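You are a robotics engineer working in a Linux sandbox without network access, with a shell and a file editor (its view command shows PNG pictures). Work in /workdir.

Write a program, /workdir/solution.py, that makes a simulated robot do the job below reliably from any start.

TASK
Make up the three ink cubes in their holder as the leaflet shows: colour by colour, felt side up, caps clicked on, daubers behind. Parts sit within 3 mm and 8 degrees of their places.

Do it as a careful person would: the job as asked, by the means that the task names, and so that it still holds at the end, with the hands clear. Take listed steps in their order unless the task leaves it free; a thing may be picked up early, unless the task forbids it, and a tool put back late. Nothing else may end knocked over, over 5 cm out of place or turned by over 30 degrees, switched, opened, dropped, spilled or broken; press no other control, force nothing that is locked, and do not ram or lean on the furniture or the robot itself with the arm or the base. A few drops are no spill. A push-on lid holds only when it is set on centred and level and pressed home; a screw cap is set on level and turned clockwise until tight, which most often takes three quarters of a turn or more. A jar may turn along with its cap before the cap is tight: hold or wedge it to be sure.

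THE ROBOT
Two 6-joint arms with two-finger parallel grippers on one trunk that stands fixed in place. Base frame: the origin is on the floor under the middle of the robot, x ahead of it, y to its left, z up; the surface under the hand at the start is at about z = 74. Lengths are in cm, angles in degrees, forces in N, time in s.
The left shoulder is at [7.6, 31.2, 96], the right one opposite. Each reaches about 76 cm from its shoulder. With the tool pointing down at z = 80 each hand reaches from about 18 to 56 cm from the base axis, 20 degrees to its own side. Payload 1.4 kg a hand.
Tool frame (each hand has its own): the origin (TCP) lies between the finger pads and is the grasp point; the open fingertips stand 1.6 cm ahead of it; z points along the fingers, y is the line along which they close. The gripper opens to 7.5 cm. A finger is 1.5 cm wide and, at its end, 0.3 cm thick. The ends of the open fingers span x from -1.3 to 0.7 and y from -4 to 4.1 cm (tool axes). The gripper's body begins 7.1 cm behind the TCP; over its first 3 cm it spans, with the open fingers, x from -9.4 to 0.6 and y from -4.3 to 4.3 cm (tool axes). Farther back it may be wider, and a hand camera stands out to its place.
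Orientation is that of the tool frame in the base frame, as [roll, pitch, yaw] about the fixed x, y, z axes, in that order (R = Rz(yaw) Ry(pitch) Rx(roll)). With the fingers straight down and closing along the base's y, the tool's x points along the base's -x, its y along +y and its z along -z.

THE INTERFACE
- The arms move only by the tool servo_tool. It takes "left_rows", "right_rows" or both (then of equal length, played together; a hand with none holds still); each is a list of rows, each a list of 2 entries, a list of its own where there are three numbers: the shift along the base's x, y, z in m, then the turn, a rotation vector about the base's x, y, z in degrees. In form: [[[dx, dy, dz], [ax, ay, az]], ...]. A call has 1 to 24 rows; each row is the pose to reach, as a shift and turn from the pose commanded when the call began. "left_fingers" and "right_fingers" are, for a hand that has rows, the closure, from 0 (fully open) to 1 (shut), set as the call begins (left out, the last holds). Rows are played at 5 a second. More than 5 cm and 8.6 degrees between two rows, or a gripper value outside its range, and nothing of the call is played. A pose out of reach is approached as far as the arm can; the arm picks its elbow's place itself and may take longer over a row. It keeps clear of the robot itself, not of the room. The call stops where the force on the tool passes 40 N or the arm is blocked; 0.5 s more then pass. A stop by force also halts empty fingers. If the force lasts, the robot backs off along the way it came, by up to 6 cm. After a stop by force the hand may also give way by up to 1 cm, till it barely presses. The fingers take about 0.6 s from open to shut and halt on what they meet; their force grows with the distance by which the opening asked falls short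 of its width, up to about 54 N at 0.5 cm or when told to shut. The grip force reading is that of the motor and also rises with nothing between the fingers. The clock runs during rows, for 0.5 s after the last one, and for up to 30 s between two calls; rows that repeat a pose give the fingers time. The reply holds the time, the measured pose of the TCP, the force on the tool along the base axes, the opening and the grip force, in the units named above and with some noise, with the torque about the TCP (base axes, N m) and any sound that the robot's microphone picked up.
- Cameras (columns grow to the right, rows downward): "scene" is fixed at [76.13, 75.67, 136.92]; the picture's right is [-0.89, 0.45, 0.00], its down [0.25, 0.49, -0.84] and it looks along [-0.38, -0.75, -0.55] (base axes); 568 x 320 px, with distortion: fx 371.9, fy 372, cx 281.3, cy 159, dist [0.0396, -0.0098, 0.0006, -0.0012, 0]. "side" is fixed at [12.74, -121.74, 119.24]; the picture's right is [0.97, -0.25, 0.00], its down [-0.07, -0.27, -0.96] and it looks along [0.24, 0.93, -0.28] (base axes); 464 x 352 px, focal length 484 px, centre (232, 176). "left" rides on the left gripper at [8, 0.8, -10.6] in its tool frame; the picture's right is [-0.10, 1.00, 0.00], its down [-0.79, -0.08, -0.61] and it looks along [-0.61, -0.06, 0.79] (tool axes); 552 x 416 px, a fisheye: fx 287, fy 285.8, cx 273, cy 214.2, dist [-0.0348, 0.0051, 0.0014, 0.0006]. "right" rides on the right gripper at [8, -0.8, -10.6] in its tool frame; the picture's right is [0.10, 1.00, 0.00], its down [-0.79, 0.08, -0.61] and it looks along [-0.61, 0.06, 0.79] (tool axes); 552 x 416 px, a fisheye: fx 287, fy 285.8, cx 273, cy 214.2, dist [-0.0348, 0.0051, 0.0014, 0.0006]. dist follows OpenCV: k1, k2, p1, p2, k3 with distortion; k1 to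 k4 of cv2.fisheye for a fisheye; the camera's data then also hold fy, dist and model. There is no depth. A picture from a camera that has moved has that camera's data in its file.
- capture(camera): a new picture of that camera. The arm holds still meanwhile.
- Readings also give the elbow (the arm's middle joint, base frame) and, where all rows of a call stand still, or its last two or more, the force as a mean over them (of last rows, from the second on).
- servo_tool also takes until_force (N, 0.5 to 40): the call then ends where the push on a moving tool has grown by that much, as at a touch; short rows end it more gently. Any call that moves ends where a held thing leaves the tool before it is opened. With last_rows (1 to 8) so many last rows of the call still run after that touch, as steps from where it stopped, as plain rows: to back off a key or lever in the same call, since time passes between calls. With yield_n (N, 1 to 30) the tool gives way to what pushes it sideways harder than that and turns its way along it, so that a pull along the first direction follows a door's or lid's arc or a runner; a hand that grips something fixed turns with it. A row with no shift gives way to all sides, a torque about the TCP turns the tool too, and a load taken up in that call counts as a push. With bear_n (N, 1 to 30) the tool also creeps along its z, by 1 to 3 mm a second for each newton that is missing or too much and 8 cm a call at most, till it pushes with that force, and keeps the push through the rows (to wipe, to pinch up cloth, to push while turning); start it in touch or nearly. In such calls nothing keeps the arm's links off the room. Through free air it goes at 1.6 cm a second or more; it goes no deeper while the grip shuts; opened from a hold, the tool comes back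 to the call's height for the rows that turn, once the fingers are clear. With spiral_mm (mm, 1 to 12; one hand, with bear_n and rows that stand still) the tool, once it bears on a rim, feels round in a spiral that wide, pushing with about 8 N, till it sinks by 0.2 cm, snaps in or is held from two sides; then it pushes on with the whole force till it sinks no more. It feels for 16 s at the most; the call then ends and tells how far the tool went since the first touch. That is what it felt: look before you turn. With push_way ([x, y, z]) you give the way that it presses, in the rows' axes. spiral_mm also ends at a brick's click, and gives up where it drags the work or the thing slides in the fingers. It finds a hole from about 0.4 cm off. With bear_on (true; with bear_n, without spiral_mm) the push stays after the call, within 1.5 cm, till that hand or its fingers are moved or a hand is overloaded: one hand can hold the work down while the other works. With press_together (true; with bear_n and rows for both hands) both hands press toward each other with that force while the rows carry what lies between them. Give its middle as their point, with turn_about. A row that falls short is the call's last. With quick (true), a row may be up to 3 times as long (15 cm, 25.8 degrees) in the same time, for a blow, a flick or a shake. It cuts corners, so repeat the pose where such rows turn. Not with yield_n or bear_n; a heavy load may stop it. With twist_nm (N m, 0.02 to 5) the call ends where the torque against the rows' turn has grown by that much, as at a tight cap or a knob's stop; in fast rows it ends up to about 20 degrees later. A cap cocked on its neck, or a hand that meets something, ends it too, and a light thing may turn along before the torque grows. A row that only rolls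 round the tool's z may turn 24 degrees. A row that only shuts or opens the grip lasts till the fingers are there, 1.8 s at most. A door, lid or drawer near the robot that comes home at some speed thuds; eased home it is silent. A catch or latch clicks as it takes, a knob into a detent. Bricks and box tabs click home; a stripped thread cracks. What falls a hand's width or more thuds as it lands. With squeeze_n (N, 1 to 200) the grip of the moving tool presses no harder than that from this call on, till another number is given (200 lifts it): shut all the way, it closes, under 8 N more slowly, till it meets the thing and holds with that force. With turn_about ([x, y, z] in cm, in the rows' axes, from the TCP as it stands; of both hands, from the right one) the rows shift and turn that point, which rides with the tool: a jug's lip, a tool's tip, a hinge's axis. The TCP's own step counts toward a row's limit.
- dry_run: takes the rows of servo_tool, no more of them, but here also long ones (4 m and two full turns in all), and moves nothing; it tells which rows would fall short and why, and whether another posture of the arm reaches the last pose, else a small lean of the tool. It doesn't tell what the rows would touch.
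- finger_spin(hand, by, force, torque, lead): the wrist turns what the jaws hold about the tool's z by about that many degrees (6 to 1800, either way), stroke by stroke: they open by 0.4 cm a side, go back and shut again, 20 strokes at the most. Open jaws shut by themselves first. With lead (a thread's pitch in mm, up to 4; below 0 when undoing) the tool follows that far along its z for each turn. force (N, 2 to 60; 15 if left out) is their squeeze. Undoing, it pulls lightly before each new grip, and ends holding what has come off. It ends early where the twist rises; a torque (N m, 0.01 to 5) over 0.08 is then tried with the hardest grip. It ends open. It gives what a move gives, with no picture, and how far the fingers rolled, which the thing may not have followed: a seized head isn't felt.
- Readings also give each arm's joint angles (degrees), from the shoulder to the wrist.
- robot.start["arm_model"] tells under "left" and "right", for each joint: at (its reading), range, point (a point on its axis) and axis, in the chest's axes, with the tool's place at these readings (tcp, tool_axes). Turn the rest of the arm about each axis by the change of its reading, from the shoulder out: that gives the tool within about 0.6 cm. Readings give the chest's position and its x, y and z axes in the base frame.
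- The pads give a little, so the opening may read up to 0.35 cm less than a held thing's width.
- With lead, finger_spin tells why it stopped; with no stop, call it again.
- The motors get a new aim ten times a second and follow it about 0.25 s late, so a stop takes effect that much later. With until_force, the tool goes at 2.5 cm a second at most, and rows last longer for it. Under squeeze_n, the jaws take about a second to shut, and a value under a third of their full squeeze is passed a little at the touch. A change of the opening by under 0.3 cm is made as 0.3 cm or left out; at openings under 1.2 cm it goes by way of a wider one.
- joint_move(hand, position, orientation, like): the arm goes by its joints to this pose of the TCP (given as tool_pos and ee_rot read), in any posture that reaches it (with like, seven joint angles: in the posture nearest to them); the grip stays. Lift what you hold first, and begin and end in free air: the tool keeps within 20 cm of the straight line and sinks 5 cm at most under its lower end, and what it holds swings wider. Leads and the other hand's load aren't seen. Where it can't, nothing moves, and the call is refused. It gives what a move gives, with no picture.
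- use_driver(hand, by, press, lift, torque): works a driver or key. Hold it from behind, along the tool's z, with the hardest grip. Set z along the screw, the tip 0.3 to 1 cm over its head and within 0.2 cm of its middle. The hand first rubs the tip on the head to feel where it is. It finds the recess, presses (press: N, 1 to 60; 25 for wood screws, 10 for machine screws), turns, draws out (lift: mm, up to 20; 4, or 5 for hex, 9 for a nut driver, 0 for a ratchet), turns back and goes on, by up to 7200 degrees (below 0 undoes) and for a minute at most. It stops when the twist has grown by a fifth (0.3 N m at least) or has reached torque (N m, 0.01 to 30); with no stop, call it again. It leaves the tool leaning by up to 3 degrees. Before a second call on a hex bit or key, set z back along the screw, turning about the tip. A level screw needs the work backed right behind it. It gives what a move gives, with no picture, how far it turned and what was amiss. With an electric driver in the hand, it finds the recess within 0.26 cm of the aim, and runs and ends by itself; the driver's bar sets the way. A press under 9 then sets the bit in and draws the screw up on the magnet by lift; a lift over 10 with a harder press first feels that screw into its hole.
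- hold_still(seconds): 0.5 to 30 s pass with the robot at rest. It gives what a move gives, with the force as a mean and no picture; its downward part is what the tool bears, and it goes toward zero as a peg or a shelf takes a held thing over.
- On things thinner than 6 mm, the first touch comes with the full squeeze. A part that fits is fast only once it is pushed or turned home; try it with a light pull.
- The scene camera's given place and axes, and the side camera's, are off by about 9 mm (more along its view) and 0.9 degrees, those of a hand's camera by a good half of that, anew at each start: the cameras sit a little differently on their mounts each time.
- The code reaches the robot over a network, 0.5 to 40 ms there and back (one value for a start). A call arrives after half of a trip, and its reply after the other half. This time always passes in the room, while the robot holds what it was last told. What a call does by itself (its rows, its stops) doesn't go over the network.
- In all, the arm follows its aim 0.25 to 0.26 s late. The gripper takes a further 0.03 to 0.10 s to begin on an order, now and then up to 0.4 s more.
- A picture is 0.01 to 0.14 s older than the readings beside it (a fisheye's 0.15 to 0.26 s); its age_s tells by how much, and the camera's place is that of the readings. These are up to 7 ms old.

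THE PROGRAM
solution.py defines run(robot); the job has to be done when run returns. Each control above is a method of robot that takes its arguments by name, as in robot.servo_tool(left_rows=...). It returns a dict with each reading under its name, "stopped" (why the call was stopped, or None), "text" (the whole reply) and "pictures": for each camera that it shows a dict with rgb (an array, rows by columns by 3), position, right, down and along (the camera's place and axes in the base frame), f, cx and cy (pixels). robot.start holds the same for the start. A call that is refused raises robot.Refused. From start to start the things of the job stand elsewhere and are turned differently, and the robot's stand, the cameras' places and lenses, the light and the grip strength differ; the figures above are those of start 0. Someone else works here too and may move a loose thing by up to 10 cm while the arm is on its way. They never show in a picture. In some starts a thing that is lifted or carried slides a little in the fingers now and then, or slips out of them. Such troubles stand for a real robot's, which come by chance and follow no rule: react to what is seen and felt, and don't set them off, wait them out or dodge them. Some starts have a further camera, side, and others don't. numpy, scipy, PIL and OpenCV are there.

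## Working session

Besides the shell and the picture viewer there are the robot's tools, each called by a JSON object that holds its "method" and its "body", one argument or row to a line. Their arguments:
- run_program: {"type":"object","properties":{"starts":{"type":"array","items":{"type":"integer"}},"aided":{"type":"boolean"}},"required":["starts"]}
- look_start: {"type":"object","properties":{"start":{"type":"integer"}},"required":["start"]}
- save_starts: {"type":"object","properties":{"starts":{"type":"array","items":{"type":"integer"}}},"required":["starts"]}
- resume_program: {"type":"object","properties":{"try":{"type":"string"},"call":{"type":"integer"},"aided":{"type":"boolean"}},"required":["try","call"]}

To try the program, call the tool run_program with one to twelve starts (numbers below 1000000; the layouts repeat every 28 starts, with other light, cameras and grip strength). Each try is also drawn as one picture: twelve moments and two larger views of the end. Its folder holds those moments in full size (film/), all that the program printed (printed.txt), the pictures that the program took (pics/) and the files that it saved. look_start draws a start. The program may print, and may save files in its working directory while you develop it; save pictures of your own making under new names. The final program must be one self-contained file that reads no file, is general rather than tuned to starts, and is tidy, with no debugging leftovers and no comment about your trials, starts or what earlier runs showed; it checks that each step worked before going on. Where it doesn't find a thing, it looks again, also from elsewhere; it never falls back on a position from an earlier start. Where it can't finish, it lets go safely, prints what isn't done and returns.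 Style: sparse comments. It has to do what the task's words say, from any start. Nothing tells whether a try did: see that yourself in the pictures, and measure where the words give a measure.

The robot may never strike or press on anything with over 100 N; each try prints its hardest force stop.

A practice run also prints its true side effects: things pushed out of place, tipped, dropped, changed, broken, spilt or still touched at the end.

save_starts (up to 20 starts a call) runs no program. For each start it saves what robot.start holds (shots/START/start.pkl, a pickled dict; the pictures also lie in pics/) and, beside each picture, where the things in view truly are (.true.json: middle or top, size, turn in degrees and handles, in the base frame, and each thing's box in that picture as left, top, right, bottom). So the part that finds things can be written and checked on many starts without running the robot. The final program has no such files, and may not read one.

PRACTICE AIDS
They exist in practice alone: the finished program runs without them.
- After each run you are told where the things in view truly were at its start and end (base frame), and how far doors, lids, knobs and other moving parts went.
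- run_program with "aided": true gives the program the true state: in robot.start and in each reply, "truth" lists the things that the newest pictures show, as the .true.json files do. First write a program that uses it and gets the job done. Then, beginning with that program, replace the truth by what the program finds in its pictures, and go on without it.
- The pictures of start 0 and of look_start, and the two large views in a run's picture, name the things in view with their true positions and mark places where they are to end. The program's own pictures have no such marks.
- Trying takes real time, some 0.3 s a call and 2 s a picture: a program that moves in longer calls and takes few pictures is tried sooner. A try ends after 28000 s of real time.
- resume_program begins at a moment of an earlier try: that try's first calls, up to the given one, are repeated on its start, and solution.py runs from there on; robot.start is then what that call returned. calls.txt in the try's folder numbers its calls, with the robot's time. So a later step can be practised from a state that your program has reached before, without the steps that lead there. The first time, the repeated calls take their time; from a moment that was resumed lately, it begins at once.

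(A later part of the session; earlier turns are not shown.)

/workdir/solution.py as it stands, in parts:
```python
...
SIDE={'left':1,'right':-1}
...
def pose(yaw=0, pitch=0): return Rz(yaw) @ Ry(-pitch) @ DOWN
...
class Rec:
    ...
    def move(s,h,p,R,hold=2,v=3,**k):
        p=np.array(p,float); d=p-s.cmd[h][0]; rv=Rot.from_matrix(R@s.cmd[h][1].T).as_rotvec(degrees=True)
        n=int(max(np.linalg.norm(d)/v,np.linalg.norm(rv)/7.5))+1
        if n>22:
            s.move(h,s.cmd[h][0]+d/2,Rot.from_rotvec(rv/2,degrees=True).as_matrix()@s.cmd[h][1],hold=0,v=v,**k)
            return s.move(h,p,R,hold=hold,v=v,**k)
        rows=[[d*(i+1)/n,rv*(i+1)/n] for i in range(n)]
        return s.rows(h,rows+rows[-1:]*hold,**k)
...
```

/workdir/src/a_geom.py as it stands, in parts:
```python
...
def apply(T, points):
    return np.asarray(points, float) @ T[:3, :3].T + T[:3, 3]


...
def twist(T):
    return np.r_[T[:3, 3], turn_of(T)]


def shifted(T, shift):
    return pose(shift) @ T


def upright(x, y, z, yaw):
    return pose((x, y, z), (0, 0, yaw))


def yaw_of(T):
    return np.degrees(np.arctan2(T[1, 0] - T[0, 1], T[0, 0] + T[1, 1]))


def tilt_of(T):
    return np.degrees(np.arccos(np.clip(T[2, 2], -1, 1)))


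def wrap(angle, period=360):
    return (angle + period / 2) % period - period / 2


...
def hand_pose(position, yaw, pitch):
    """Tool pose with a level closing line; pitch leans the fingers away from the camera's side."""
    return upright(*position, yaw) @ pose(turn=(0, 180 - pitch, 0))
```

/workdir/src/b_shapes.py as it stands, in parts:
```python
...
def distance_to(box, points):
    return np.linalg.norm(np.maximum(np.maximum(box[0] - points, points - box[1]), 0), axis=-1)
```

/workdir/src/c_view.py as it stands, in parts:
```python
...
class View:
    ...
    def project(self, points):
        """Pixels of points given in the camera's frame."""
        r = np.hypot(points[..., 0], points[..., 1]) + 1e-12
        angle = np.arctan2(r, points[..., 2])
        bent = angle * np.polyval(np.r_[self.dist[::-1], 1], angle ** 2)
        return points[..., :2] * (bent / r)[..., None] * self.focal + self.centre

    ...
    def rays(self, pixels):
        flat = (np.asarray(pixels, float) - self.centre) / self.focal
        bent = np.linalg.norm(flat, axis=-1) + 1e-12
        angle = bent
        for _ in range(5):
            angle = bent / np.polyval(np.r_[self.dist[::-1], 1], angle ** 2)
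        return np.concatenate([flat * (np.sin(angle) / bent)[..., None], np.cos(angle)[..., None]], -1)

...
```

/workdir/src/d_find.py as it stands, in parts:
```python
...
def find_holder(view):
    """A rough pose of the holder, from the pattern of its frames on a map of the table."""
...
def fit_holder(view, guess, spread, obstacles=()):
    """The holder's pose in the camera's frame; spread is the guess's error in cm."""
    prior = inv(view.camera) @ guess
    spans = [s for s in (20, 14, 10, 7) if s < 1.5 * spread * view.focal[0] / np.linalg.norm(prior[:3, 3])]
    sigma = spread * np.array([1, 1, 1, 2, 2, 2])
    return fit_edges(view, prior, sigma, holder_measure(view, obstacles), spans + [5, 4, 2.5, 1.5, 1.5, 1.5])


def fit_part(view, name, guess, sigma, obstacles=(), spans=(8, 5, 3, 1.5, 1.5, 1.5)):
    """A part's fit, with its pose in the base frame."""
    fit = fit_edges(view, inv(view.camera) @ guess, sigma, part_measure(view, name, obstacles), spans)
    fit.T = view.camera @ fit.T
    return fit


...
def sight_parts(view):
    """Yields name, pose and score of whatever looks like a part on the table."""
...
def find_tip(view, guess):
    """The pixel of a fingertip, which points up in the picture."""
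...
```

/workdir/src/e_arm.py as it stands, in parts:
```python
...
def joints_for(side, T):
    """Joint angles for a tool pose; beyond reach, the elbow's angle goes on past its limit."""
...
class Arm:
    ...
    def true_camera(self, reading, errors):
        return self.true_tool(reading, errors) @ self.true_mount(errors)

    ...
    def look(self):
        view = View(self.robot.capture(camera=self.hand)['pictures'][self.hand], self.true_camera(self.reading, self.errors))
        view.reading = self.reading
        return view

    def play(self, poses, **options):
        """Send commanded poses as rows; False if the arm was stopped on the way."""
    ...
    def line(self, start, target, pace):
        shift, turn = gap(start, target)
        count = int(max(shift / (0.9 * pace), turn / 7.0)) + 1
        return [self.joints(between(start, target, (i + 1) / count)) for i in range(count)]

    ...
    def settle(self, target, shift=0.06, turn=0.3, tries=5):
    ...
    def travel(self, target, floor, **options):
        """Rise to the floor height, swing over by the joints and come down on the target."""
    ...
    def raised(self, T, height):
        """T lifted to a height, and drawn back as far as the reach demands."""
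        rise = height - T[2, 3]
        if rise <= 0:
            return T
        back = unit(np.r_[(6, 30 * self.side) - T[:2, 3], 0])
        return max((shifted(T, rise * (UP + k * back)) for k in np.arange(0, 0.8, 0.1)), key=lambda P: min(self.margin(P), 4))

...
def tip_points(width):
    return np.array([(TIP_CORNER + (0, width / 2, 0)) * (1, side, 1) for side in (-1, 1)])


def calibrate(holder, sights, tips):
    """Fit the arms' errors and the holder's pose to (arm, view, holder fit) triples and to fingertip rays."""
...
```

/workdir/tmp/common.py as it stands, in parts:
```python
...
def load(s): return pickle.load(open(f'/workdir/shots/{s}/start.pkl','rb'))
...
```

```bash
cd /workdir && python - <<'E'
import json
t=json.load(open('shots/0/pics/000_scene.true.json'))
print(json.dumps(t)[:1500])
E
cat > src/f_plan.py <<'E'


# ---------------------------------------------------------------- planning grips

GRIP_LEVEL = {'base': 0.75, 'felt': 0.65, 'cap': 0.4, 'dauber': 2.6}
SEAT_LEVEL = {'base': -0.8, 'felt': 0.5, 'cap': 0.8, 'dauber': -1.5}
ENTRY_LEVEL = {'base': 0.0, 'felt': 1.3, 'cap': 1.3, 'dauber': 0.0}
CARRY_LEVEL = TABLE + 7.0
LEAFLET_FOOT = 64.0

Grip = namedtuple('Grip', 'cost tool opening')


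def finger_points():
    """One finger's skin in the tool's frame, with y counted from its pad."""
    points = []
    for z in (1.6, 1.1, 0.6, 0, -0.7, -1.5, -2.4, -3.4, -4.5, -5.7, -7.1):
        back = np.interp(-z, (-1.6, -0.3, 7.1), (-0.5, -1.3, -9.4))
        thick = np.interp(-z, (-1.6, 0.2, 7.1), (0.3, 0.65, 2.8))
        points += [(x, y, z) for x in np.linspace(back, 0.55, int((0.55 - back) / 0.8) + 2) for y in (0, thick)]
    return np.array(points)


def box_points(xs, ys, zs):
    return np.array([(x, y, z) for x in np.linspace(*xs) for y in np.linspace(*ys) for z in np.linspace(*zs)])


FINGER = finger_points()
PALM = np.vstack([box_points((-9.4, 0.6, 3), (-4.3, 4.3, 3), (-10, -7.1, 2)), box_points((-8.5, 0, 2), (-4, 4, 2), (-21, -15, 2)),
                  box_points((6.8, 10.2, 3), (-2.6, 2.6, 4), (-13.2, -9.8, 3))])


def hand_points(opening):
    finger = FINGER + (0, opening / 2, 0)
    return np.vstack([finger, finger * (1, -1, 1), PALM])


def grip_pose(kind, yaw, pitch):
    """The tool's pose in the frame of the part it grips."""
    lean = np.radians(pitch)
    height = GRIP_LEVEL[kind] + 1.6 * np.cos(lean) + 0.5 * abs(np.sin(lean))
    return upright(0, 0, 0, yaw) @ hand_pose((-0.9 * np.sin(lean), 0, height), 0, pitch)


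def clearance(tool, opening, obstacles):
    """The hand's least distance from the obstacles, all the way down to this pose."""
    points = apply(tool, hand_points(opening))
    palm = points[-len(PALM):]
    leaflet = max(LEAFLET_FOOT, tool[0, 3] + 4) + 0.45 * (points[:, 2] - TABLE) - points[:, 0]
    least = min(palm[:, 2].min() - TABLE - 1, leaflet.min() + 1)
    for T, box in obstacles:
        if np.linalg.norm(T[:2, 3] - tool[:2, 3]) < 32:
            distances = distance_to(box, apply(inv(T), points))
            least = min(least, distances.min(), distances[-len(PALM):].min() - 0.7)
    return least


def best_grip(arm, kind, part, pitch, obstacles, rooms, liking=lambda tool: 0):
    """The cheapest way to have the hand on a part at this pitch, or None; rooms are spare openings to try."""
    best = None
    for yaw in range(0, 360, 15 if kind == 'dauber' else 90):
        tool = part @ grip_pose(kind, yaw, pitch)
        margin = min(arm.margin(tool), arm.margin(shifted(tool, 2.5 * UP)))
        if margin < 6:
            continue
        strain = 20 / margin + 0.004 * abs(joints_for(arm.side, tool)[4:] - (90, 0)).sum() + liking(tool)
        if best and strain > best.cost:
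            continue
        for room in rooms:
            opening = SHAPES[kind].width + room
            free = clearance(tool, opening, obstacles)
            cost = strain + 1.5 * (rooms[0] - room) + 4 * max(0.7 - free, 0)
            if free > 0.15 and (best is None or cost < best.cost):
                best = Grip(cost, tool, opening)
            if free > 0.7:
                break
    return best


def heading_of(tool):
    """The level direction in which the hand faces, from its closing line."""
    return np.degrees(np.arctan2(-tool[0, 1], tool[1, 1]))


def look_pose(spot, yaw, pitch, distance):
    """A tool pose that has a spot in the free half of the picture."""
    T = hand_pose((0, 0, 0), yaw, pitch)
    return shifted(T, spot - apply(T, np.array([8, 0, -10.6]) + distance * np.array([-0.42, 0, 0.91])))
E
cat > src/g_job.py <<'E'


# ---------------------------------------------------------------- the job

TABLE_LOOKS = ((34, 36, 0, 0), (55, 42, 10, 12), (66, 26, -10, 25), (36, 8, -25, 0), (62, 8, -25, 22))
SQUEEZE = 20


class Trouble(Exception):
    pass


class Job:
    def __init__(self, robot):
        self.robot = robot
        self.arms = [Arm(robot, hand) for hand in SIDE]
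        self.holder = None
        self.loose = {}
        self.seated = {}
        self.held = None

    def obstacles(self, but=None, holder=None):
        holder = self.holder if holder is None else holder
        things = {**self.loose, **{name: holder @ T for name, T in self.seated.items()}}
        return [(T, SHAPES[name.kind].box) for name, T in things.items() if name != but]

    def use(self, arm):
        for other in self.arms:
            if other is not arm and not other.parked:
                other.travel(other.home, TABLE + 14)
                other.parked = True

    # ------------------------------------------------------------ survey

    def survey(self):
        views, sights, tips = [], [], {}
        for arm in self.arms:
            self.use(arm)
            own = []

            def visit(tool):
                arm.travel(tool, TABLE + 12, opening=7.5)
                view = arm.look()
                own.append(view)
                guess = find_holder(view) if self.holder is None else self.holder
                known = any(a is arm for a, _, _ in sights)
                fit = fit_holder(view, guess if known else find_holder(view), 0.7 if known else 1.5)
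                if fit.found > 120 and fit.share > 0.75:
                    sights.append((arm, view, fit))
                    self.holder = calibrate(guess, sights, tips)

            for y in (6, 18, -6, 30):
                if not any(a is arm for a, _, _ in sights):
                    centre = (52, y * arm.side, HOLDER_TOP) if self.holder is None else self.holder[:3, 3] + (2, y - 6, 0)
                    visit(look_pose(centre, -20 * arm.side, 12, 34))
            if self.holder is None:
                raise Trouble('the holder was not found')
            for yaw, least in ((35, 15), (0, 25), (0, 0), (-40, 0), (-80, 15)):
                poses = [look_pose(self.holder[:3, 3] + (2, 0, 0), yaw * arm.side, pitch, distance)
                         for distance in (23, 30) for pitch in range(least, 31, 5)]
                poses = [T for T in poses if arm.margin(T) > 10 and T[2, 3] > TABLE + 9.5]
                if poses:
                    visit(poses[0])
            for x, y, yaw, pitch in TABLE_LOOKS[::-1]:
                visit(look_pose((x, y * arm.side, TABLE), yaw * arm.side, pitch, 33))
            guesses = own[0].project(apply(inv(arm.mount), tip_points(7.5)))
            found = [[p for p in (find_tip(view, guess) for view in own) if p is not None] for guess in guesses]
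            if min(map(len, found)) > 2:
                tips[arm] = own[0].rays([np.median(p, 0) for p in found])
            views += [(arm, view) for view in own]
        self.holder = calibrate(self.holder, sights, tips)
        for arm, view in views:
            view.camera = arm.true_camera(view.reading, arm.errors)
        self.loose = self.agreed([view for _, view in views])

    def sightings(self, view):
        for name, T, score in sight_parts(view):
            if name not in self.seated and distance_to(PLATE, apply(inv(self.holder), T[:3, 3] + UP)) > 0.3:
                yield name, T, (score - 0.68) * min(30 / np.linalg.norm(T[:3, 3] - view.camera[:3, 3]), 1.5) ** 2

    def agreed(self, views):
        """For each part, the sighting that the pictures back best."""
        seen = [sighting for view in views for sighting in self.sightings(view)]
        ranked = sorted(((weight + sum(w for n, P, w in seen if n == name and gap(P, T)[0] < 1.2), name, T)
                         for name, T, weight in seen), key=lambda row: -row[0])
        parts = {}
        for support, name, T in ranked:
            if name not in parts and all(gap(T, P)[0] > 2 for P in parts.values()):
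                parts[name] = T
        return parts

    # ------------------------------------------------------------ planning

    def seat_of(self, name):
        """Where a part belongs, in the holder's frame."""
        seat = pose((DAUBER_ROW * (name.kind == 'dauber'), COLUMN[name.colour], SEAT_LEVEL[name.kind]))
        if name.kind in ('felt', 'cap'):
            base = self.seated[Name(name.colour, 'base')]
            seat = upright(*base[:2, 3], seat[2, 3], wrap(yaw_of(base), 90))
        return seat

    def plan(self, name):
        """The arm, the grip that takes the part and the one that seats it."""
        kind, others = name.kind, self.obstacles(but=name)
        goal = self.holder @ self.seat_of(name)
        around = [(T, box) for T, box in others if np.linalg.norm(T[:2, 3] - goal[:2, 3]) > 1]
        options = []
        for arm in self.arms:
            for pitch in range(0, 36, 5):
                put = best_grip(arm, kind, goal, pitch, around, (0.8,), lambda T: abs(heading_of(T)) / 90)
                take = put and best_grip(arm, kind, self.loose[name], pitch, others + [(self.holder, PLATE)], (1.8, 1.2, 0.7))
                if take:
                    options.append((take.cost + put.cost + pitch / 15, arm, take, put))
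        return min(options, key=lambda option: option[0])[1:] if options else None

    # ------------------------------------------------------------ picking

    def sight(self, arm, name):
        view = arm.look()
        self.loose.update({n: T for n, T, weight in self.sightings(view) if weight > 0.15 and n != name})
        fit = fit_part(view, name, self.loose[name], (0.6, 0.6, 0.25, 0.5, 0.5, 8), self.obstacles(but=name))
        print('   sight', fit.found, fit.sought, twist(inv(self.loose[name]) @ fit.T))
        return fit

    def pick(self, arm, name, take):
        shape = SHAPES[name.kind]
        grip = inv(self.loose[name]) @ take.tool
        arm.travel(arm.raised(take.tool, take.tool[2, 3] + 5), CARRY_LEVEL + 2, opening=7.5)
        for rise in (shape.height - GRIP_LEVEL[name.kind] + 0.8, 0):
            fit = self.sight(arm, name)
            self.loose[name] = fit.T
            target = shifted(upright(*fit.T[:3, 3], yaw_of(fit.T)) @ grip, rise * UP)
            arm.move(target, opening=take.opening)
            arm.settle(target, 0.12, 0.6, 2)
        arm.grip(0, 6, squeeze_n=SQUEEZE)
        heading = heading_of(arm.tool)
        held = inv(arm.tool) @ upright(*self.loose.pop(name)[:3, 3], heading)
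        held[1, 3] = 0
        self.held = held
        print('   width', arm.width, arm.reply[arm.hand + '_gripper_force'])
        self.feel(arm, name, arm.look(), (0.2, 0.15, 0.15, 0.6, 0.8, 0.8))

    def feel(self, arm, name, view, sigma):
        fit = fit_part(view, name, arm.tool @ self.held, sigma)
        print('   held', fit.found, fit.sought, twist(inv(arm.tool @ self.held) @ fit.T))
        self.held = inv(arm.tool) @ fit.T

    # ------------------------------------------------------------ seating

    def seat(self, arm, name, put):
        seat = self.seat_of(name)
        heading = heading_of(put.tool) - yaw_of(self.holder @ seat)
        seat = seat @ upright(0, 0, 0, heading if name.kind == 'dauber' else 90 * round(heading / 90))
        holder, depth = self.holder, ENTRY_LEVEL[name.kind] - SEAT_LEVEL[name.kind]

        def aim(rise):
            return holder @ seat @ pose((0, 0, depth + rise)) @ inv(self.held)

        arm.travel(aim(2.5), CARRY_LEVEL - (arm.tool @ self.held)[2, 3] + arm.tool[2, 3])
        for i, spread in enumerate((0.5, 0.15, 0.1, 0.1)):
            view = arm.look()
            self.feel(arm, name, view, (0.1, 0.1, 0.1, 0.5, 1, 0.5))
            fit = fit_holder(view, holder, spread, self.obstacles(holder=holder) + [(arm.tool @ self.held, SHAPES[name.kind].box)])
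            print('   holder', fit.found, fit.sought, twist(inv(holder) @ view.camera @ fit.T))
            holder = view.camera @ fit.T
            off = twist(inv(holder @ seat) @ arm.tool @ self.held) - (0, 0, depth, 0, 0, 0)
            print('   off', off)
            if i == 3 or i and np.hypot(*off[:2]) < 0.05 and abs(off[5]) < 0.4:
                break
            if i == 0:
                arm.move(aim(0.35))
            arm.settle(aim(0.35), 0.04, 0.25)
        self.insert(arm, name, holder, seat, depth)
        arm.grip(put.opening, squeeze_n=200)
        arm.move(shifted(arm.tool, 4 * UP))
        view = arm.look()
        holder = view.camera @ fit_holder(view, holder, 0.2, self.obstacles(holder=holder) + [(holder @ seat, SHAPES[name.kind].box)]).T
        fit = fit_part(view, name, holder @ seat, (0.2, 0.2, 0.3, 3, 3, 3), [(holder, PLATE)])
        print('   seated', fit.found, fit.sought, twist(inv(holder @ seat) @ fit.T))
        self.seated[name] = seat

    def insert(self, arm, name, holder, seat, depth):
        start = arm.tool
        arm.play([arm.command] * 4, bear_n=10, spiral_mm=4, push_way=[0, 0, -1])
        print('   spiral', twist(inv(holder @ seat) @ arm.tool @ self.held), arm.force)
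        arm.play([shifted(arm.command, (0, 0, k)) for k in (0.8, 1.6, 1.6)])
        print('   eased', twist(inv(holder @ seat) @ arm.tool @ self.held), arm.force)
        arm.command = arm.reading

    def work(self):
        self.survey()
        print(twist(self.holder), len(self.loose))
        for kind in KINDS:
            for colour in COLOURS:
                name = Name(colour, kind)
                plan = self.plan(name)
                print(name, plan and (plan[0].hand, twist(plan[1].tool)[:3], heading_of(plan[1].tool), heading_of(plan[2].tool), 180 - tilt_of(plan[1].tool)))
                if plan is None:
                    return
                arm, take, put = plan
                self.use(arm)
                self.pick(arm, name, take)
                self.seat(arm, name, put)


def run(robot):
    Job(robot).work()
E
cat > tmp/devwrap.py <<'E'


import pickle, time, traceback
np.set_printoptions(precision=2, suppress=True, linewidth=170, floatmode='fixed')
_run = run
class _Rec:
    def __init__(s, robot):
        s.robot = robot; s.start = robot.start; s.Refused = robot.Refused; s.log = [('start', {}, robot.start)]
    def __getattr__(s, n):
        def f(**k):
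            r = getattr(s.robot, n)(**k)
            s.log.append((n, k, r))
            if n != 'capture':
                ex = [l for l in r['text'].split('\n') if l and not l.startswith(('t:', 'left_', 'right_', 'chest', 'left joints', 'right joints'))]
                if ex or r['stopped']: print('  !!', len(s.log) - 1, r['stopped'], ex)
            return r
        return f
def run(robot):
    rec = _Rec(robot); t0 = time.process_time()
    try: _run(rec)
    except Exception: print(traceback.format_exc())
    print('calls', len(rec.log), 'pics', sum(l[0] == 'capture' for l in rec.log), 'cpu %.0f' % (time.process_time() - t0))
    pickle.dump(rec.log, open('log.pkl', 'wb'))
E
cat > build.sh <<'E'
#!/bin/bash
cd /workdir
if [ "$1" = final ]; then cat src/[a-z]_*.py > solution.py; else cat src/[a-z]_*.py $1 tmp/devwrap.py > solution.py; fi
python -c "import ast;ast.parse(open('/workdir/solution.py').read())" && wc -l solution.py
E
chmod +x build.sh; ./build.sh
```

```text
{"time_s": 0.0, "things": [{"name": "orange cube base", "centre": [42.3, -41.5, 75.0], "size": [4.0, 4.0, 2.1], "yaw": 44.0, "tilt": 0, "foot_top_z": [74.0, 76.1], "box": [211, 111, 226, 123]}, {"name": "orange felt insert", "centre": [57.5, -22.2, 74.7], "size": [2.8, 2.8, 1.5], "yaw": 8.0, "tilt": 0, "foot_top_z": [74.0, 75.5], "box": [186, 148, 198, 159]}, {"name": "orange ink dauber", "centre": [49.3, 17.0, 76.4], "size": [2.2, 2.2, 4.8], "yaw": -2.0, "tilt": 0, "foot_top_z": [74.0, 78.7], "box": [267, 212, 276, 232]}, {"name": "purple cube base", "centre": [35.8, 19.8, 75.0], "size": [4.0, 4.0, 2.1], "yaw": -6.0, "tilt": 0, "foot_top_z": [74.0, 76.1], "box": [316, 206, 338, 225]}, {"name": "purple felt insert", "centre": [45.5, 26.5, 74.7], "size": [2.8, 2.8, 1.5], "yaw": 116.0, "tilt": 0, "foot_top_z":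 [74.0, 75.5], "box": [297, 240, 314, 257]}, {"name": "purple ink dauber", "centre": [54.3, -27.4, 76.4], "size": [2.2, 2.2, 4.8], "yaw": -81.0, "tilt": 0, "foot_top_z": [74.0, 78.7], "box": [192, 131, 200, 147]}, {"name": "teal cube base", "centre": [53.1, 30.2, 75.0], "size": [4.0, 4.0, 2.1], "yaw": 111.0, "tilt": 0, "foot_top_z": [74.0, 76.1], "box": [269, 259, 296, 286]}, {"name": "teal felt insert", "centre": [39.7, 6.7, 74.7], "size": [2.8, 2.8, 1.5], "yaw": -32.0, "tilt": 0, "foot_top_z": [74.0, 75.5], "box": [282, 185, 293, 196]}, {"name": "teal ink dauber", "centre": [58.4, -9.1, 76.4], "size": [2.2, 2.2, 4.8], "yaw": 4.0, "tilt": 0, "foot_top_z": [74.0, 78.7], "b
1057 solution.py
```

{"method": "run_program", "body": {
  "starts": [0],
  "aided": true
}}

```text
start 0: the program ran to its end; ended at 742 s after 468 calls; force stops 0; side effects: none; picture: runs/008_start0/film.png
truly, at the start (base frame, cm): orange cube base middle [42.3, -41.5, 75.0], turned 44.0 degrees; orange felt insert middle [57.5, -22.2, 74.7], turned 8.0 degrees; orange ink dauber middle [49.3, 17.0, 76.4], turned -2.0 degrees; purple cube base middle [35.8, 19.8, 75.0], turned -6.0 degrees; purple felt insert middle [45.5, 26.5, 74.7], turned 116.0 degrees; purple ink dauber middle [54.3, -27.4, 76.4], turned -81.0 degrees; teal cube base middle [53.1, 30.2, 75.0], turned 111.0 degrees; teal felt insert middle [39.7, 6.7, 74.7], turned -32.0 degrees; teal ink dauber middle [58.4, -9.1, 76.4], turned 4.0 degrees; orange cube cap middle [42.1, 14.6, 74.8], turned -79.0 degrees; purple cube cap middle [33.5, -18.5, 74.8], turned -119.0 degrees; teal cube cap middle [57.3, 17.1, 74.8], turned -111.0 degrees
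truly, at the end (base frame, cm): orange cube base middle [46.8, 2.5, 76.3], turned 90.0 degrees; orange felt insert middle [46.7, 2.5, 77.4], turned 0.0 degrees; orange ink dauber middle [51.2, 3.1, 77.0], turned 43.0 degrees; purple cube base middle [46.8, -5.0, 76.3], turned 0.0 degrees; purple felt insert middle [46.7, -5.1, 77.4], turned 90.0 degrees; purple ink dauber middle [52.6, -5.0, 77.7], turned -82.0 degrees; teal cube base middle [49.2, -12.4, 77.0], turned 76.0 degrees; teal felt insert middle [46.4, -16.5, 76.7], turned 174.0 degrees; teal ink dauber middle [62.4, -9.7, 75.1], turned -43.0 degrees; orange cube cap middle [46.7, 2.5, 77.9], turned -90.0 degrees; purple cube cap middle [46.7, -5.0, 77.9], turned 180.0 degrees; teal cube cap middle [46.5, -12.5, 77.3], turned -89.0 degrees; ink cube leaflet middle [78.3, 0.5, 87.3], turned -87.0 degrees
02  1.29]
   sight 55 59 [-0.02  0.07  0.02 -0.16  0.04 -0.71]
   width 2.15 15.7
   held 39 45 [ 0.01  0.02  0.10 -0.29 -0.13 -0.02]
   held 45 47 [ 0.02  0.00 -0.01 -0.07 -0.10 -0.01]
   holder 139 149 [ 0.07 -0.06 -0.06  0.11 -0.05 -0.08]
   off [ 0.13  0.17  3.24  0.35 -0.71  0.27]
   held 39 47 [ 0.01 -0.00 -0.00 -0.14  0.02 -0.01]
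   holder 116 124 [ 0.12  0.01 -0.01  0.22 -0.11  0.09]
   off [-0.09 -0.17  0.00 -0.50  0.19 -0.14]
   held 42 45 [ 0.01  0.01 -0.00  0.14 -0.21  0.00]
   holder 125 142 [-0.08  0.04  0.10 -0.04  0.04  0.05]
   off [ 0.26 -0.04  0.74  0.37 -0.43 -0.23]
   held 42 46 [ 0.00 -0.01  0.01 -0.20 -0.15 -0.00]
   holder 136 153 [-0.07  0.02 -0.15 -0.02  0.05  0.07]
   off [ 0.06 -0.12  0.28 -0.12  0.07 -0.17]
  !! 426 stopped in row 4 (right hand): it sank and bears again, or is held from two sides; the commanded pose is now the measured one ['the right tool went since the first touch: [-0.1, 0.03, -0.53]', 'stopped in row 4 (right hand): it sank and bears again, or is held from two sides; the commanded pose is now the measured one']
   spiral [-0.00 -0.06  1.00 -0.01 -0.23 -0.05] [-1.17 -0.38  4.78]
   eased [-0.02 -0.07  1.84 -0.11 -0.03 -0.07] [0.40 0.80 0.40]
   seated 30 36 [ 0.06  0.00  0.64 -0.35  1.13 -0.12]
Name(colour='orange', kind='dauber') ('left', array([48.59, 17.64, 78.27]), np.float64(-14.999999999999996), np.float64(0.6716852014863646), np.float64(20.0))
   sight 45 55 [ 0.12  0.01 -0.02  0.22 -0.28  1.63]
   sight 54 63 [-0.06  0.02  0.04 -0.03 -0.40 -1.04]
   width 2.15 16.5
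   held 49 63 [-0.01 -0.01  0.07  0.37 -0.36  0.03]
   held 61 66 [ 0.03 -0.00  0.01  0.19 -0.43  0.01]
   holder 122 132 [ 0.05  0.10 -0.15  0.22  0.20  0.09]
   off [-0.32 -0.26  3.07 -0.16 -0.48 -0.44]
   held 56 66 [ 0.00  0.01  0.03  0.08 -0.81  0.00]
   holder 93 107 [-0.07 -0.09  0.07 -0.21  0.08 -0.08]
   off [-0.19  0.23  0.27  0.58 -0.65  0.02]
   held 55 67 [-0.03 -0.01  0.02 -0.15  0.26  0.02]
   holder 73 80 [ 0.03  0.02 -0.02  0.10 -0.02 -0.02]
   off [-0.27 -0.02  0.07 -0.26  0.62 -0.02]
   held 55 67 [ 0.03  0.01 -0.00  0.11 -0.33  0.02]
   holder 87 94 [-0.01 -0.01 -0.01  0.10 -0.09 -0.02]
   off [ 0.02 -0.01  0.55 -0.04 -0.32 -0.03]
  !! 464 None ['the left tool went since the first touch: [0.01, -0.06, -0.13]']
   spiral [ 0.59 -0.28  1.28 -2.38 -5.47  0.76] [-0.35  0.78  7.76]
   eased [ 0.41 -0.21  1.36 -2.25 -5.05  0.35] [-1.20  0.80  2.80]
   seated 0 1 [ 0.00  0.00  0.00  0.00  0.00 -0.00]
calls 469 pics 113 cpu 14
```

View /workdir/runs/008_start0/film.png

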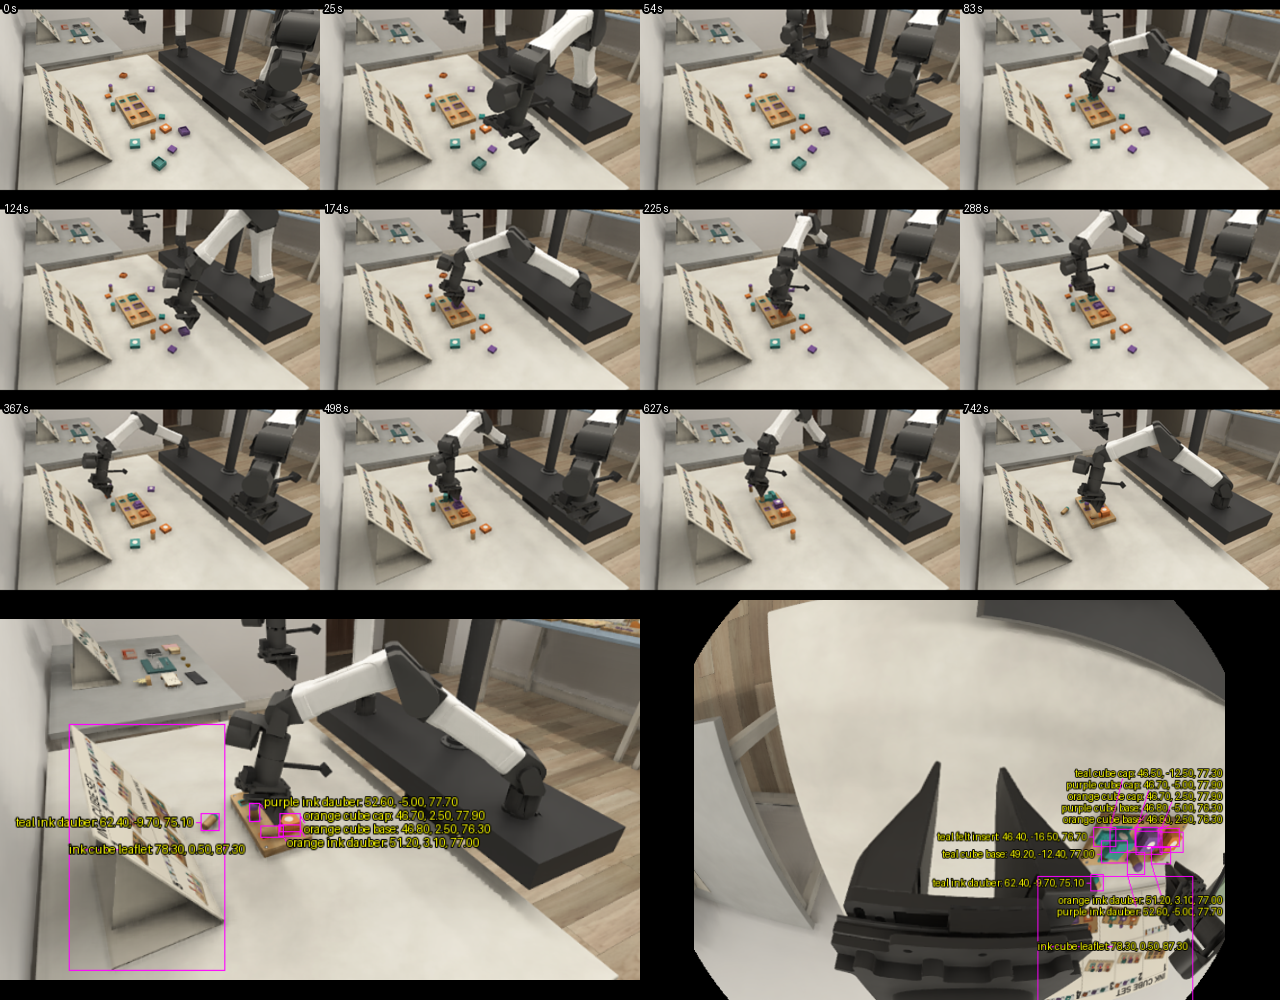

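```bash
cd /workdir; head -150 runs/008_start0/printed.txt | cut -c1-150
```

```text
[46.83 -4.50 76.00  0.00  0.00  0.67] 12
Name(colour='teal', kind='base') ('left', array([52.27, 30.65, 76.35]), np.float64(18.0), np.float64(0.6716852014863646), np.float64(35.0))
   sight 79 91 [-0.01  0.19  0.05 -0.08  0.53  3.52]
   sight 85 96 [-0.02  0.03  0.05  0.13  0.54 -0.12]
   width 3.96 16.1
   held 63 75 [-0.05 -0.03 -0.02  0.26  1.07  0.13]
   held 56 75 [-0.05  0.01 -0.02 -0.02 -1.97 -0.01]
   holder 304 305 [-0.03  0.03  0.18 -0.06  0.05  0.27]
   off [-0.20 -0.11  2.65 -0.18 -1.90 -0.53]
   held 56 75 [ 0.14 -0.02  0.00 -0.01  2.50  0.06]
   holder 235 238 [-0.00 -0.08 -0.01 -0.04 -0.02 -0.18]
   off [0.08 0.10 0.08 0.09 2.65 0.18]
   held 55 76 [-0.09  0.04  0.03  0.01  0.56 -0.34]
   holder 211 213 [-0.07 -0.00  0.08  0.02  0.04 -0.06]
   off [-0.13  0.15  0.21  0.17  0.84 -0.05]
   held 50 83 [-0.27  0.03 -0.01 -0.13 -3.76  0.07]
   holder 185 187 [ 0.07  0.01  0.03 -0.21 -0.01 -0.03]
   off [-0.44  0.07  0.06  0.03 -3.42 -0.05]
  !! 76 None ['the left tool went since the first touch: [0.15, -0.07, -0.11]']
   spiral [  0.28  -0.81   0.48  -4.83 -10.24   1.59] [-1.54  0.49  7.67]
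   eased [ 0.19 -0.81  0.56 -4.86 -9.98  0.87] [ 1.10 -2.40  5.00]
   seated 23 54 [-0.04  0.15  0.10 -0.91 -0.70  3.32]
Name(colour='purple', kind='base') ('left', array([35.37, 20.24, 76.42]), np.float64(-3.0000000000000004), np.float64(0.6716852014863646), np.float64(
   sight 75 86 [-0.06  0.10 -0.01  0.07  0.25 -2.66]
   sight 86 96 [ 0.02 -0.06  0.20  0.03  0.27  0.12]
   width 3.96 16.4
   held 61 74 [-0.10 -0.04 -0.10 -0.08  0.93  0.14]
   held 57 77 [-0.02  0.01  0.02  0.14  0.95 -0.20]
   holder 256 256 [-0.07 -0.06  0.08  0.20  0.28  0.00]
   off [ 0.06 -0.04  2.60 -0.31  0.70 -0.05]
   held 69 80 [-0.00 -0.01 -0.00 -0.04  0.25 -0.08]
   holder 238 238 [ 0.04  0.02 -0.08 -0.13 -0.19 -0.05]
   off [ 0.14 -0.15  0.60 -0.18  0.13  0.00]
   held 42 83 [-0.39 -0.03 -0.10 -0.15 -1.03  0.07]
   holder 235 235 [0.04 0.06 0.01 0.01 0.02 0.07]
   off [-0.53  0.07 -0.02  0.22 -0.51  0.08]
   held 73 84 [ 0.36  0.02  0.13 -0.17  1.72 -0.14]
   holder 243 243 [-0.02 -0.09  0.02  0.04  0.01 -0.06]
   off [ 0.61 -0.07  0.78 -0.47  1.31 -0.04]
  !! 112 None ['the left tool went since the first touch: [0.08, -0.03, -0.06]']
   spiral [ 0.86 -0.37  0.62 -2.87 -3.01 -0.20] [-1.02  0.65  7.64]
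   eased [ 0.84 -0.29  0.63 -2.78 -2.71 -0.05] [-0.50 -0.50  3.00]
   seated 24 49 [ 0.01 -0.23  0.09  0.66 -0.90  0.81]
Name(colour='orange', kind='base') ('right', array([ 42.72, -41.17,  76.42]), np.float64(-45.000000000000014), np.float64(0.6716852014863646), np.floa
   sight 83 84 [-0.07  0.02 -0.05  0.12  0.11 -0.32]
   sight 94 95 [-0.02 -0.03  0.06  0.29 -0.01 -0.16]
   width 3.96 16.0
   held 70 82 [ 0.16  0.04  0.15 -0.15  0.49  0.09]
   held 64 84 [ 0.01 -0.01 -0.01 -0.14  0.75  0.07]
   holder 180 180 [ 0.06  0.04  0.07  0.13 -0.12 -0.07]
   off [-0.05 -0.01  2.34 -0.56  0.88  0.34]
   held 73 84 [ 0.01 -0.01 -0.01 -0.13  0.18 -0.00]
   holder 212 214 [ 0.05  0.13  0.08 -0.15 -0.31  0.09]
   off [-0.03  0.03  0.37 -0.03  0.28 -0.03]
  !! 136 None ['the right tool went since the first touch: [0.07, -0.02, -0.09]']
   spiral [ 0.28  0.06  0.36  0.97 -3.25  1.04] [-1.61 -1.61  7.84]
   eased [ 0.12  0.05  0.49  1.16 -3.05  1.09] [0.70 1.60 4.10]
   seated 34 55 [-0.09  0.19  0.19 -1.12 -1.02 -0.81]
Name(colour='teal', kind='felt') ('right', array([39.79,  6.91, 76.25]), np.float64(147.00000000000003), np.float64(0.6716852014863646), np.float64(0.
   sight 24 52 [ 0.05 -0.14  0.21  0.02  0.02  1.97]
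   sight 28 61 [-0.04 -0.16  0.00  0.01 -0.01 -0.66]
   width 2.71 16.4
   held 0 1 [-0.00 -0.00  0.00  0.00 -0.00  0.00]
   held 0 1 [-0.00  0.00  0.00 -0.00  0.00  0.00]
   holder 176 187 [ 0.07 -0.11 -0.04 -0.04 -0.05  0.02]
   off [-0.07  0.38  3.04  0.58 -0.22  0.16]
   held 0 1 [-0.00 -0.00  0.00 -0.00 -0.00  0.00]
   holder 173 183 [-0.03  0.09  0.04 -0.06  0.00  0.12]
   off [-0.01 -0.09  0.27  0.02  0.17  0.05]
   held 0 1 [ 0.00  0.00  0.00 -0.00 -0.00 -0.00]
   holder 204 211 [-0.06  0.06 -0.01 -0.00  0.06  0.06]
   off [ 0.03  0.16  0.36  0.13 -0.20  0.28]
   held 0 1 [ 0.00 -0.00  0.00  0.00 -0.00  0.00]
   holder 165 175 [-0.05  0.08 -0.03 -0.04 -0.06  0.00]
   off [-0.05  0.22  0.46  0.38  0.15  0.08]
  !! 175 None ['the right tool went since the first touch: [-0.04, -0.06, -0.03]']
   spiral [ 0.07  0.15  0.63  1.67  0.48 -0.45] [-0.53 -0.43  8.06]
   eased [ 0.10  0.12  0.67  1.47  0.28 -0.24] [-2.40 -1.10  1.70]
   seated 0 1 [ 0.00  0.00  0.00 -0.00 -0.00  0.00]
Name(colour='purple', kind='felt') ('left', array([44.47, 27.39, 76.32]), np.float64(24.000000000000004), np.float64(0.6716852014863646), np.float64(2
   sight 48 54 [ 0.23 -0.39 -0.13  0.11  0.05  2.26]
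   sight 57 63 [-0.13 -0.06  0.09 -0.01  0.17 -0.42]
   width 2.74 16.0
   held 35 42 [ 0.06 -0.03  0.07  0.05  0.02 -0.13]
   held 35 46 [-0.01  0.01  0.00  0.03 -0.01 -0.06]
   holder 157 168 [ 0.09  0.01 -0.08 -0.17 -0.07 -0.15]
   off [ 0.12  0.03  2.76  0.22 -0.19 -0.31]
   held 35 47 [-0.00  0.01 -0.00 -0.02  0.17  0.03]
   holder 197 209 [-0.17 -0.01  0.14  0.29  0.17 -0.01]
   off [ 0.20  0.09  0.13 -0.19  0.02 -0.49]
   held 29 47 [-0.02 -0.01  0.10  0.07 -2.23 -0.01]
   holder 143 157 [ 0.06 -0.01 -0.15 -0.13 -0.20  0.24]
   off [ 0.05 -0.12  0.71  0.02 -2.43 -0.25]
   held 35 47 [ 0.05  0.01 -0.11  0.05  1.50 -0.05]
   holder 210 220 [-0.07 -0.09  0.09  0.08  0.09 -0.19]
   off [ 0.10  0.17  0.15  0.10  1.21 -0.20]
  !! 211 None ['the left tool went since the first touch: [0.01, -0.12, -0.3]']
   spiral [ 0.29  0.11  0.27  0.36  2.34 -0.39] [-2.76  1.34  8.15]
   eased [ 0.42  0.17  0.46  0.64  2.36 -0.50] [-2.30  0.40  1.80]
   seated 50 64 [ 0.11 -0.09  0.13 -1.22  0.68 -0.47]
Name(colour='orange', kind='felt') ('right', array([ 57.52, -21.68,  76.32]), np.float64(6.000000000000001), np.float64(0.6716852014863646), np.float6
   sight 45 52 [ 0.08  0.06 -0.20 -0.08  0.08  2.39]
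   sight 53 60 [ 0.07 -0.05  0.09 -0.10  0.08 -0.31]
   width 2.71 16.2
   held 35 48 [ 0.13  0.06  0.24 -0.10 -0.28 -0.16]
   held 37 51 [ 0.01 -0.02 -0.00 -0.08 -0.11  0.04]
   holder 189 193 [ 0.04  0.09  0.06  0.22 -0.08  0.07]
   off [ 0.19  0.11  3.11 -0.58 -0.54  0.01]
   held 39 52 [-0.01  0.00  0.01 -0.06  0.06  0.07]
   holder 203 215 [-0.06 -0.15 -0.19 -0.03  0.02 -0.13]
   off [-0.03  0.07  0.35 -0.03  0.01  0.15]
   held 38 51 [-0.01 -0.01  0.01 -0.02  0.02  0.02]
   holder 207 215 [ 0.08  0.08  0.14 -0.04 -0.01 -0.00]
   off [-0.07 -0.07  0.23  0.09 -0.06 -0.11]
   held 37 51 [ 0.01  0.00 -0.01 -0.00  0.06  0.01]
   holder 181 186 [-0.00  0.02  0.02 -0.04 -0.03  0.03]
   off [ 0.04  0.03  0.66  0.12  0.04 -0.03]
  !! 250 None ['the right tool went since the first touch: [0.01, -0.03, -0.03]']
   spiral [ 0.27  0.07 -0.06  1.19 -1.60  0.95] [-1.59 -0.98  7.81]
   eased [ 0.27  0.03  0.03  1.20 -1.72  0.35] [-1.70 -0.70  3.00]
   seated 42 56 [ 0.23  0.01 -0.13 -1.03  0.51 -0.90]
Name(colour='teal', kind='cap') ('left', array([56.46, 18.07, 76.00]), np.float64(-18.000000000000014), np.float64(0.6716852014863646), np.float64(35.
   sight 95 96 [-0.21 -0.05  0.02 -0.19 -0.12 -1.90]
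   sight 96 102 [-0.14  0.00 -0.00 -0.51 -0.04 -0.08]
   width 3.99 16.1
   held 55 56 [-0.12  0.02  0.14 -0.10 -0.66  0.11]
   held 37 38 [ 0.11 -0.05 -0.05  0.10 -0.21  0.03]
   holder 134 135 [ 0.02  0.01  0.13 -0.08 -0.03  0.19]
   off [-0.00 -0.12  2.69  0.09 -0.14 -0.52]
   held 32 39 [ 0.10  0.01 -0.10 -0.15 -0.32  0.12]
   holder 162 169 [-0.51 -0.34 -0.08 -0.17  0.60 -0.80]
   off [ 1.22  0.49  0.50  0.09 -2.07  0.91]
   held 33 86 [-0.15 -0.02 -0.07  0.14 -0.84 -0.22]
   holder 95 98 [ 0.24  0.14  0.04 -0.02 -0.26  0.33]
   off [ 1.02 -0.15  0.46 -0.08 -3.58  0.56]
   held 0 1 [ 0.00 -0.01 -0.00  0.01  0.00  0.01]
   holder 99 102 [ 0.02  0.07 -0.12  0.06 -0.02  0.05]
   off [ 0.06 -0.05  0.55 -0.08 -0.22 -0.11]
  !! 288 None ['the left tool went since the first touch: [0.29, -0.25, -0.23]']
   spiral [ 0.56 -0.22  0.77 -3.05 -3.40 -0.49] [-1.25  0.74  8.29]
   eased [ 0.25  0.21  0.87 -2.31 -2.45 -0.50] [-0.90 -0.70  7.50]
   seated 10 29 [ 0.04  0.03  0.16 -0.10 -0.03 -0.80]
Name(colour='purple', kind='cap') ('right', array([ 33.75, -18.43,  76.04]), np.float64(63.0), np.float64(0.6716852014863646), np.float64(5.0))
   sight 89 90 [ 0.18  0.33  0.01 -0.09  0.34 -1.72]
   sight 98 101 [ 0.07  0.03  0.01 -0.11  0.10  0.01]
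   width 3.96 16.5
   held 75 81 [-0.04  0.02  0.04 -0.02  0.21 -0.06]
   held 77 83 [ 0.01 -0.00 -0.00 -0.08 -0.17 -0.10]
   holder 124 164 [-0.00  0.08 -0.06  0.04  0.03  0.18]
   off [ 0.32 -0.16  2.99  0.19 -0.78 -0.46]
```

```bash
cd /workdir/tmp && cat >> dev.py <<'E'
def rlog(run): return pickle.load(open(f'/workdir/runs/{run}/log.pkl','rb'))
def rpose(r,h):
    T=pose(r[h+'_tool_pos']); T[:3,:3]=Rotation.from_euler('xyz',r[h+'_ee_rot'],degrees=True).as_matrix(); return T
def moves(L):
    cmd={h:rpose(L[0][2],h) for h in SIDE}; prev=L[0][2]
    for i,(n,k,r) in enumerate(L):
        if n!='servo_tool': continue
        for h in SIDE:
            if h+'_rows' in k:
                d,a=k[h+'_rows'][-1]; c0=cmd[h]; c=pose(turn=a)@c0; c[:3,3]=c0[:3,3]+np.array(d)*100; cmd[h]=c
                if r['stopped'] or 'bear_n' in k: cmd[h]=rpose(r,h)
                yield i,h,k,c0,c,prev,r
        prev=r
E
cat > t9.py <<'E'
from dev import *
L=rlog('008_start0')
for i,h,k,c0,c,p,r in moves(L):
    if 44<i<78:
        s=SIDE[h]; J=lambda T:joints_for(s,T)
        print(i,h[0],len(k[h+'_rows']),'dc',J(c)-J(c0),'dq',J(rpose(r,h))-J(rpose(p,h)),'lag',J(c)-J(rpose(r,h)),'dp',rpose(r,h)[:3,3]-rpose(p,h)[:3,3])
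print(J(c))
E
python t9.py
```

```text
45 l 13 dc [ 33.13  31.68  -1.37 -63.87  11.12  47.4 ] dq [ 33.31  31.03  -1.42 -63.53  10.88  47.37] lag [ 0.04  0.07  0.37 -0.19  0.25 -0.11] dp [ 27.43 -14.51 -14.24]
47 l 3 dc [ 0.36  4.26  1.26 -4.49  2.21  3.45] dq [ 0.42  3.96  1.87 -4.93  2.57  3.35] lag [-0.03  0.37 -0.23  0.25 -0.11 -0.02] dp [-0.34  0.17 -3.15]
48 l 2 dc [-0.15  0.04 -0.43  0.43 -0.25 -0.34] dq [-0.03  0.02 -0.06  0.04 -0.02 -0.02] lag [-0.15  0.4  -0.61  0.64 -0.35 -0.34] dp [0.02 0.02 0.01]
49 l 2 dc [-0.09  0.02 -0.38  0.39 -0.24 -0.2 ] dq [-0.16  0.11 -0.52  0.75 -0.59 -0.37] lag [-0.07  0.31 -0.47  0.29  0.   -0.16] dp [ 0.02 -0.01  0.03]
51 l 3 dc [ 0.12  2.96  1.65 -4.72  0.4   0.22] dq [ 0.09  2.85  1.68 -4.86  0.56  0.07] lag [-0.05  0.42 -0.49  0.43 -0.17 -0.01] dp [-0.18  0.09 -2.21]
52 l 2 dc [-0.07  0.09 -0.69  0.61 -0.31 -0.1 ] dq [-0.11  0.18 -0.62  0.38 -0.41 -0.01] lag [-0.01  0.32 -0.57  0.66 -0.06 -0.1 ] dp [ 0.22 -0.04  0.08]
53 l 6 dc [0. 0. 0. 0. 0. 0.] dq [-0.01  0.27 -0.56  0.78 -0.16 -0.13] lag [-0.    0.05 -0.01 -0.12  0.1   0.03] dp [-0.01 -0.03 -0.08]
55 l 21 dc [ 48.91  26.13 -63.7   45.3   13.92  26.13] dq [ 48.98  25.64 -63.47  45.35  13.74  26.08] lag [-0.08  0.54 -0.24 -0.17  0.28  0.07] dp [ -6.84 -43.29   5.09]
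57 l 3 dc [-0.67  3.89 -3.48  1.3  -1.73  0.6 ] dq [-0.52  3.51 -2.48  0.71 -1.27  0.84] lag [-0.23  0.92 -1.24  0.42 -0.18 -0.17] dp [ 0.06  0.14 -2.25]
58 l 2 dc [-0.14  0.59 -1.04  0.24 -0.04 -0.37] dq [-0.21  0.48 -0.65 -0.23 -0.08 -0.35] lag [-0.15  1.03 -1.64  0.88 -0.14 -0.18] dp [ 0.3  -0.03 -0.09]
59 l 2 dc [ 0.24  0.11 -0.39  0.47  0.13 -0.01] dq [ 0.04  1.16 -2.12  1.26  0.11  0.08] lag [ 0.04 -0.02  0.09  0.09 -0.12 -0.28] dp [ 0.06 -0.1  -0.11]
60 l 2 dc [ 0.04 -1.26  1.78 -1.01 -0.07 -0.09] dq [ 0.14 -0.15  0.15  0.52  0.01  0.02] lag [-0.06 -1.13  1.72 -1.43 -0.21 -0.39] dp [-0.25  0.08  0.  ]
61 l 2 dc [-0.11 -0.9   1.58 -1.31 -0.08 -0.11] dq [-0.11 -1.18  2.48 -2.18 -0.2  -0.55] lag [-0.07 -0.86  0.81 -0.56 -0.09  0.05] dp [0.1  0.   0.03]
62 l 2 dc [-0.    1.36 -1.86  1.56  0.3   0.53] dq [ 0.02  0.3  -0.36  0.43  0.05  0.42] lag [-0.08  0.21 -0.68  0.57  0.16  0.16] dp [-0.06  0.04 -0.14]
64 l 2 dc [ 0.95 -3.44  7.11 -5.8   2.1  -0.56] dq [ 0.71 -2.49  5.65 -4.23  2.   -0.07] lag [ 0.15 -0.74  0.78 -1.    0.26 -0.33] dp [-0.26  0.07 -0.03]
65 l 2 dc [ 0.09 -0.51  0.64 -0.88  0.1  -0.19] dq [ 0.19 -0.66  1.36 -1.57  0.23 -0.44] lag [ 0.05 -0.59  0.06 -0.31  0.13 -0.08] dp [ 0.01 -0.18  0.11]
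66 l 2 dc [-0.21  0.97 -0.92  1.13 -0.36  0.47] dq [-0.18  0.25 -0.72  0.89 -0.17  0.55] lag [ 0.02  0.13 -0.14 -0.07 -0.06 -0.16] dp [0.05 0.11 0.03]
67 l 2 dc [ 0.12 -0.46 -0.   -0.25  0.1  -0.3 ] dq [ 0.19 -0.06 -0.22 -0.32  0.04 -0.38] lag [-0.05 -0.27  0.08 -0.    0.01 -0.07] dp [ 0.02 -0.29  0.23]
68 l 2 dc [-0.12 -0.04  0.28  0.25  0.01  0.27] dq [-0.1   0.08  0.08  0.63 -0.02  0.38] lag [-0.07 -0.39  0.28 -0.38  0.04 -0.19] dp [-0.12  0.28 -0.21]
70 l 2 dc [ 0.31 -0.3   0.58 -0.94  0.66 -0.02] dq [ 0.16 -0.06  0.52 -0.83  0.39  0.09] lag [ 0.08 -0.63  0.35 -0.49  0.31 -0.3 ] dp [ 0.02 -0.12 -0.09]
71 l 2 dc [ 0.02 -0.24  0.07 -0.11  0.22 -0.11] dq [-0.06 -0.8   1.06 -0.66  0.22 -0.09] lag [ 0.16 -0.07 -0.64  0.06  0.31 -0.31] dp [0.08 0.1  0.3 ]
72 l 2 dc [ 0.08  0.86 -0.99  0.61 -0.02 -0.01] dq [ 0.15  0.2  -0.62  0.47  0.28 -0.35] lag [ 0.09  0.59 -1.01  0.21  0.    0.02] dp [-0.02 -0.06  0.11]
73 l 2 dc [-0.18  0.36 -0.37  0.09 -0.39  0.45] dq [-0.    0.53 -1.06  0.41 -0.05  0.57] lag [-0.09  0.42 -0.32 -0.11 -0.33 -0.1 ] dp [ 0.11 -0.2   0.02]
74 l 2 dc [-0.07 -0.82  1.15 -0.34 -0.24 -0.28] dq [-0.12 -0.19  1.16 -0.63 -0.58 -0.3 ] lag [-0.04 -0.21 -0.32  0.18  0.01 -0.08] dp [-0.18  0.18 -0.43]
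76 l 4 dc [0. 0. 0. 0. 0. 0.] dq [  0.91  -4.66  13.59 -16.39   3.25   1.15] lag [ -0.95   4.44 -13.91  16.58  -3.24  -1.23] dp [ 0.47 -0.73 -0.39]
77 l 3 dc [ 0.   -1.52 -0.85  2.37  0.    0.  ] dq [-0.07 -0.38  0.52 -0.32 -0.56 -0.68] lag [ 0.07 -1.14 -1.37  2.69  0.56  0.68] dp [-0.08  0.01  0.08]
[ 31.43  53.64  53.6   50.54 100.02  31.51]
```

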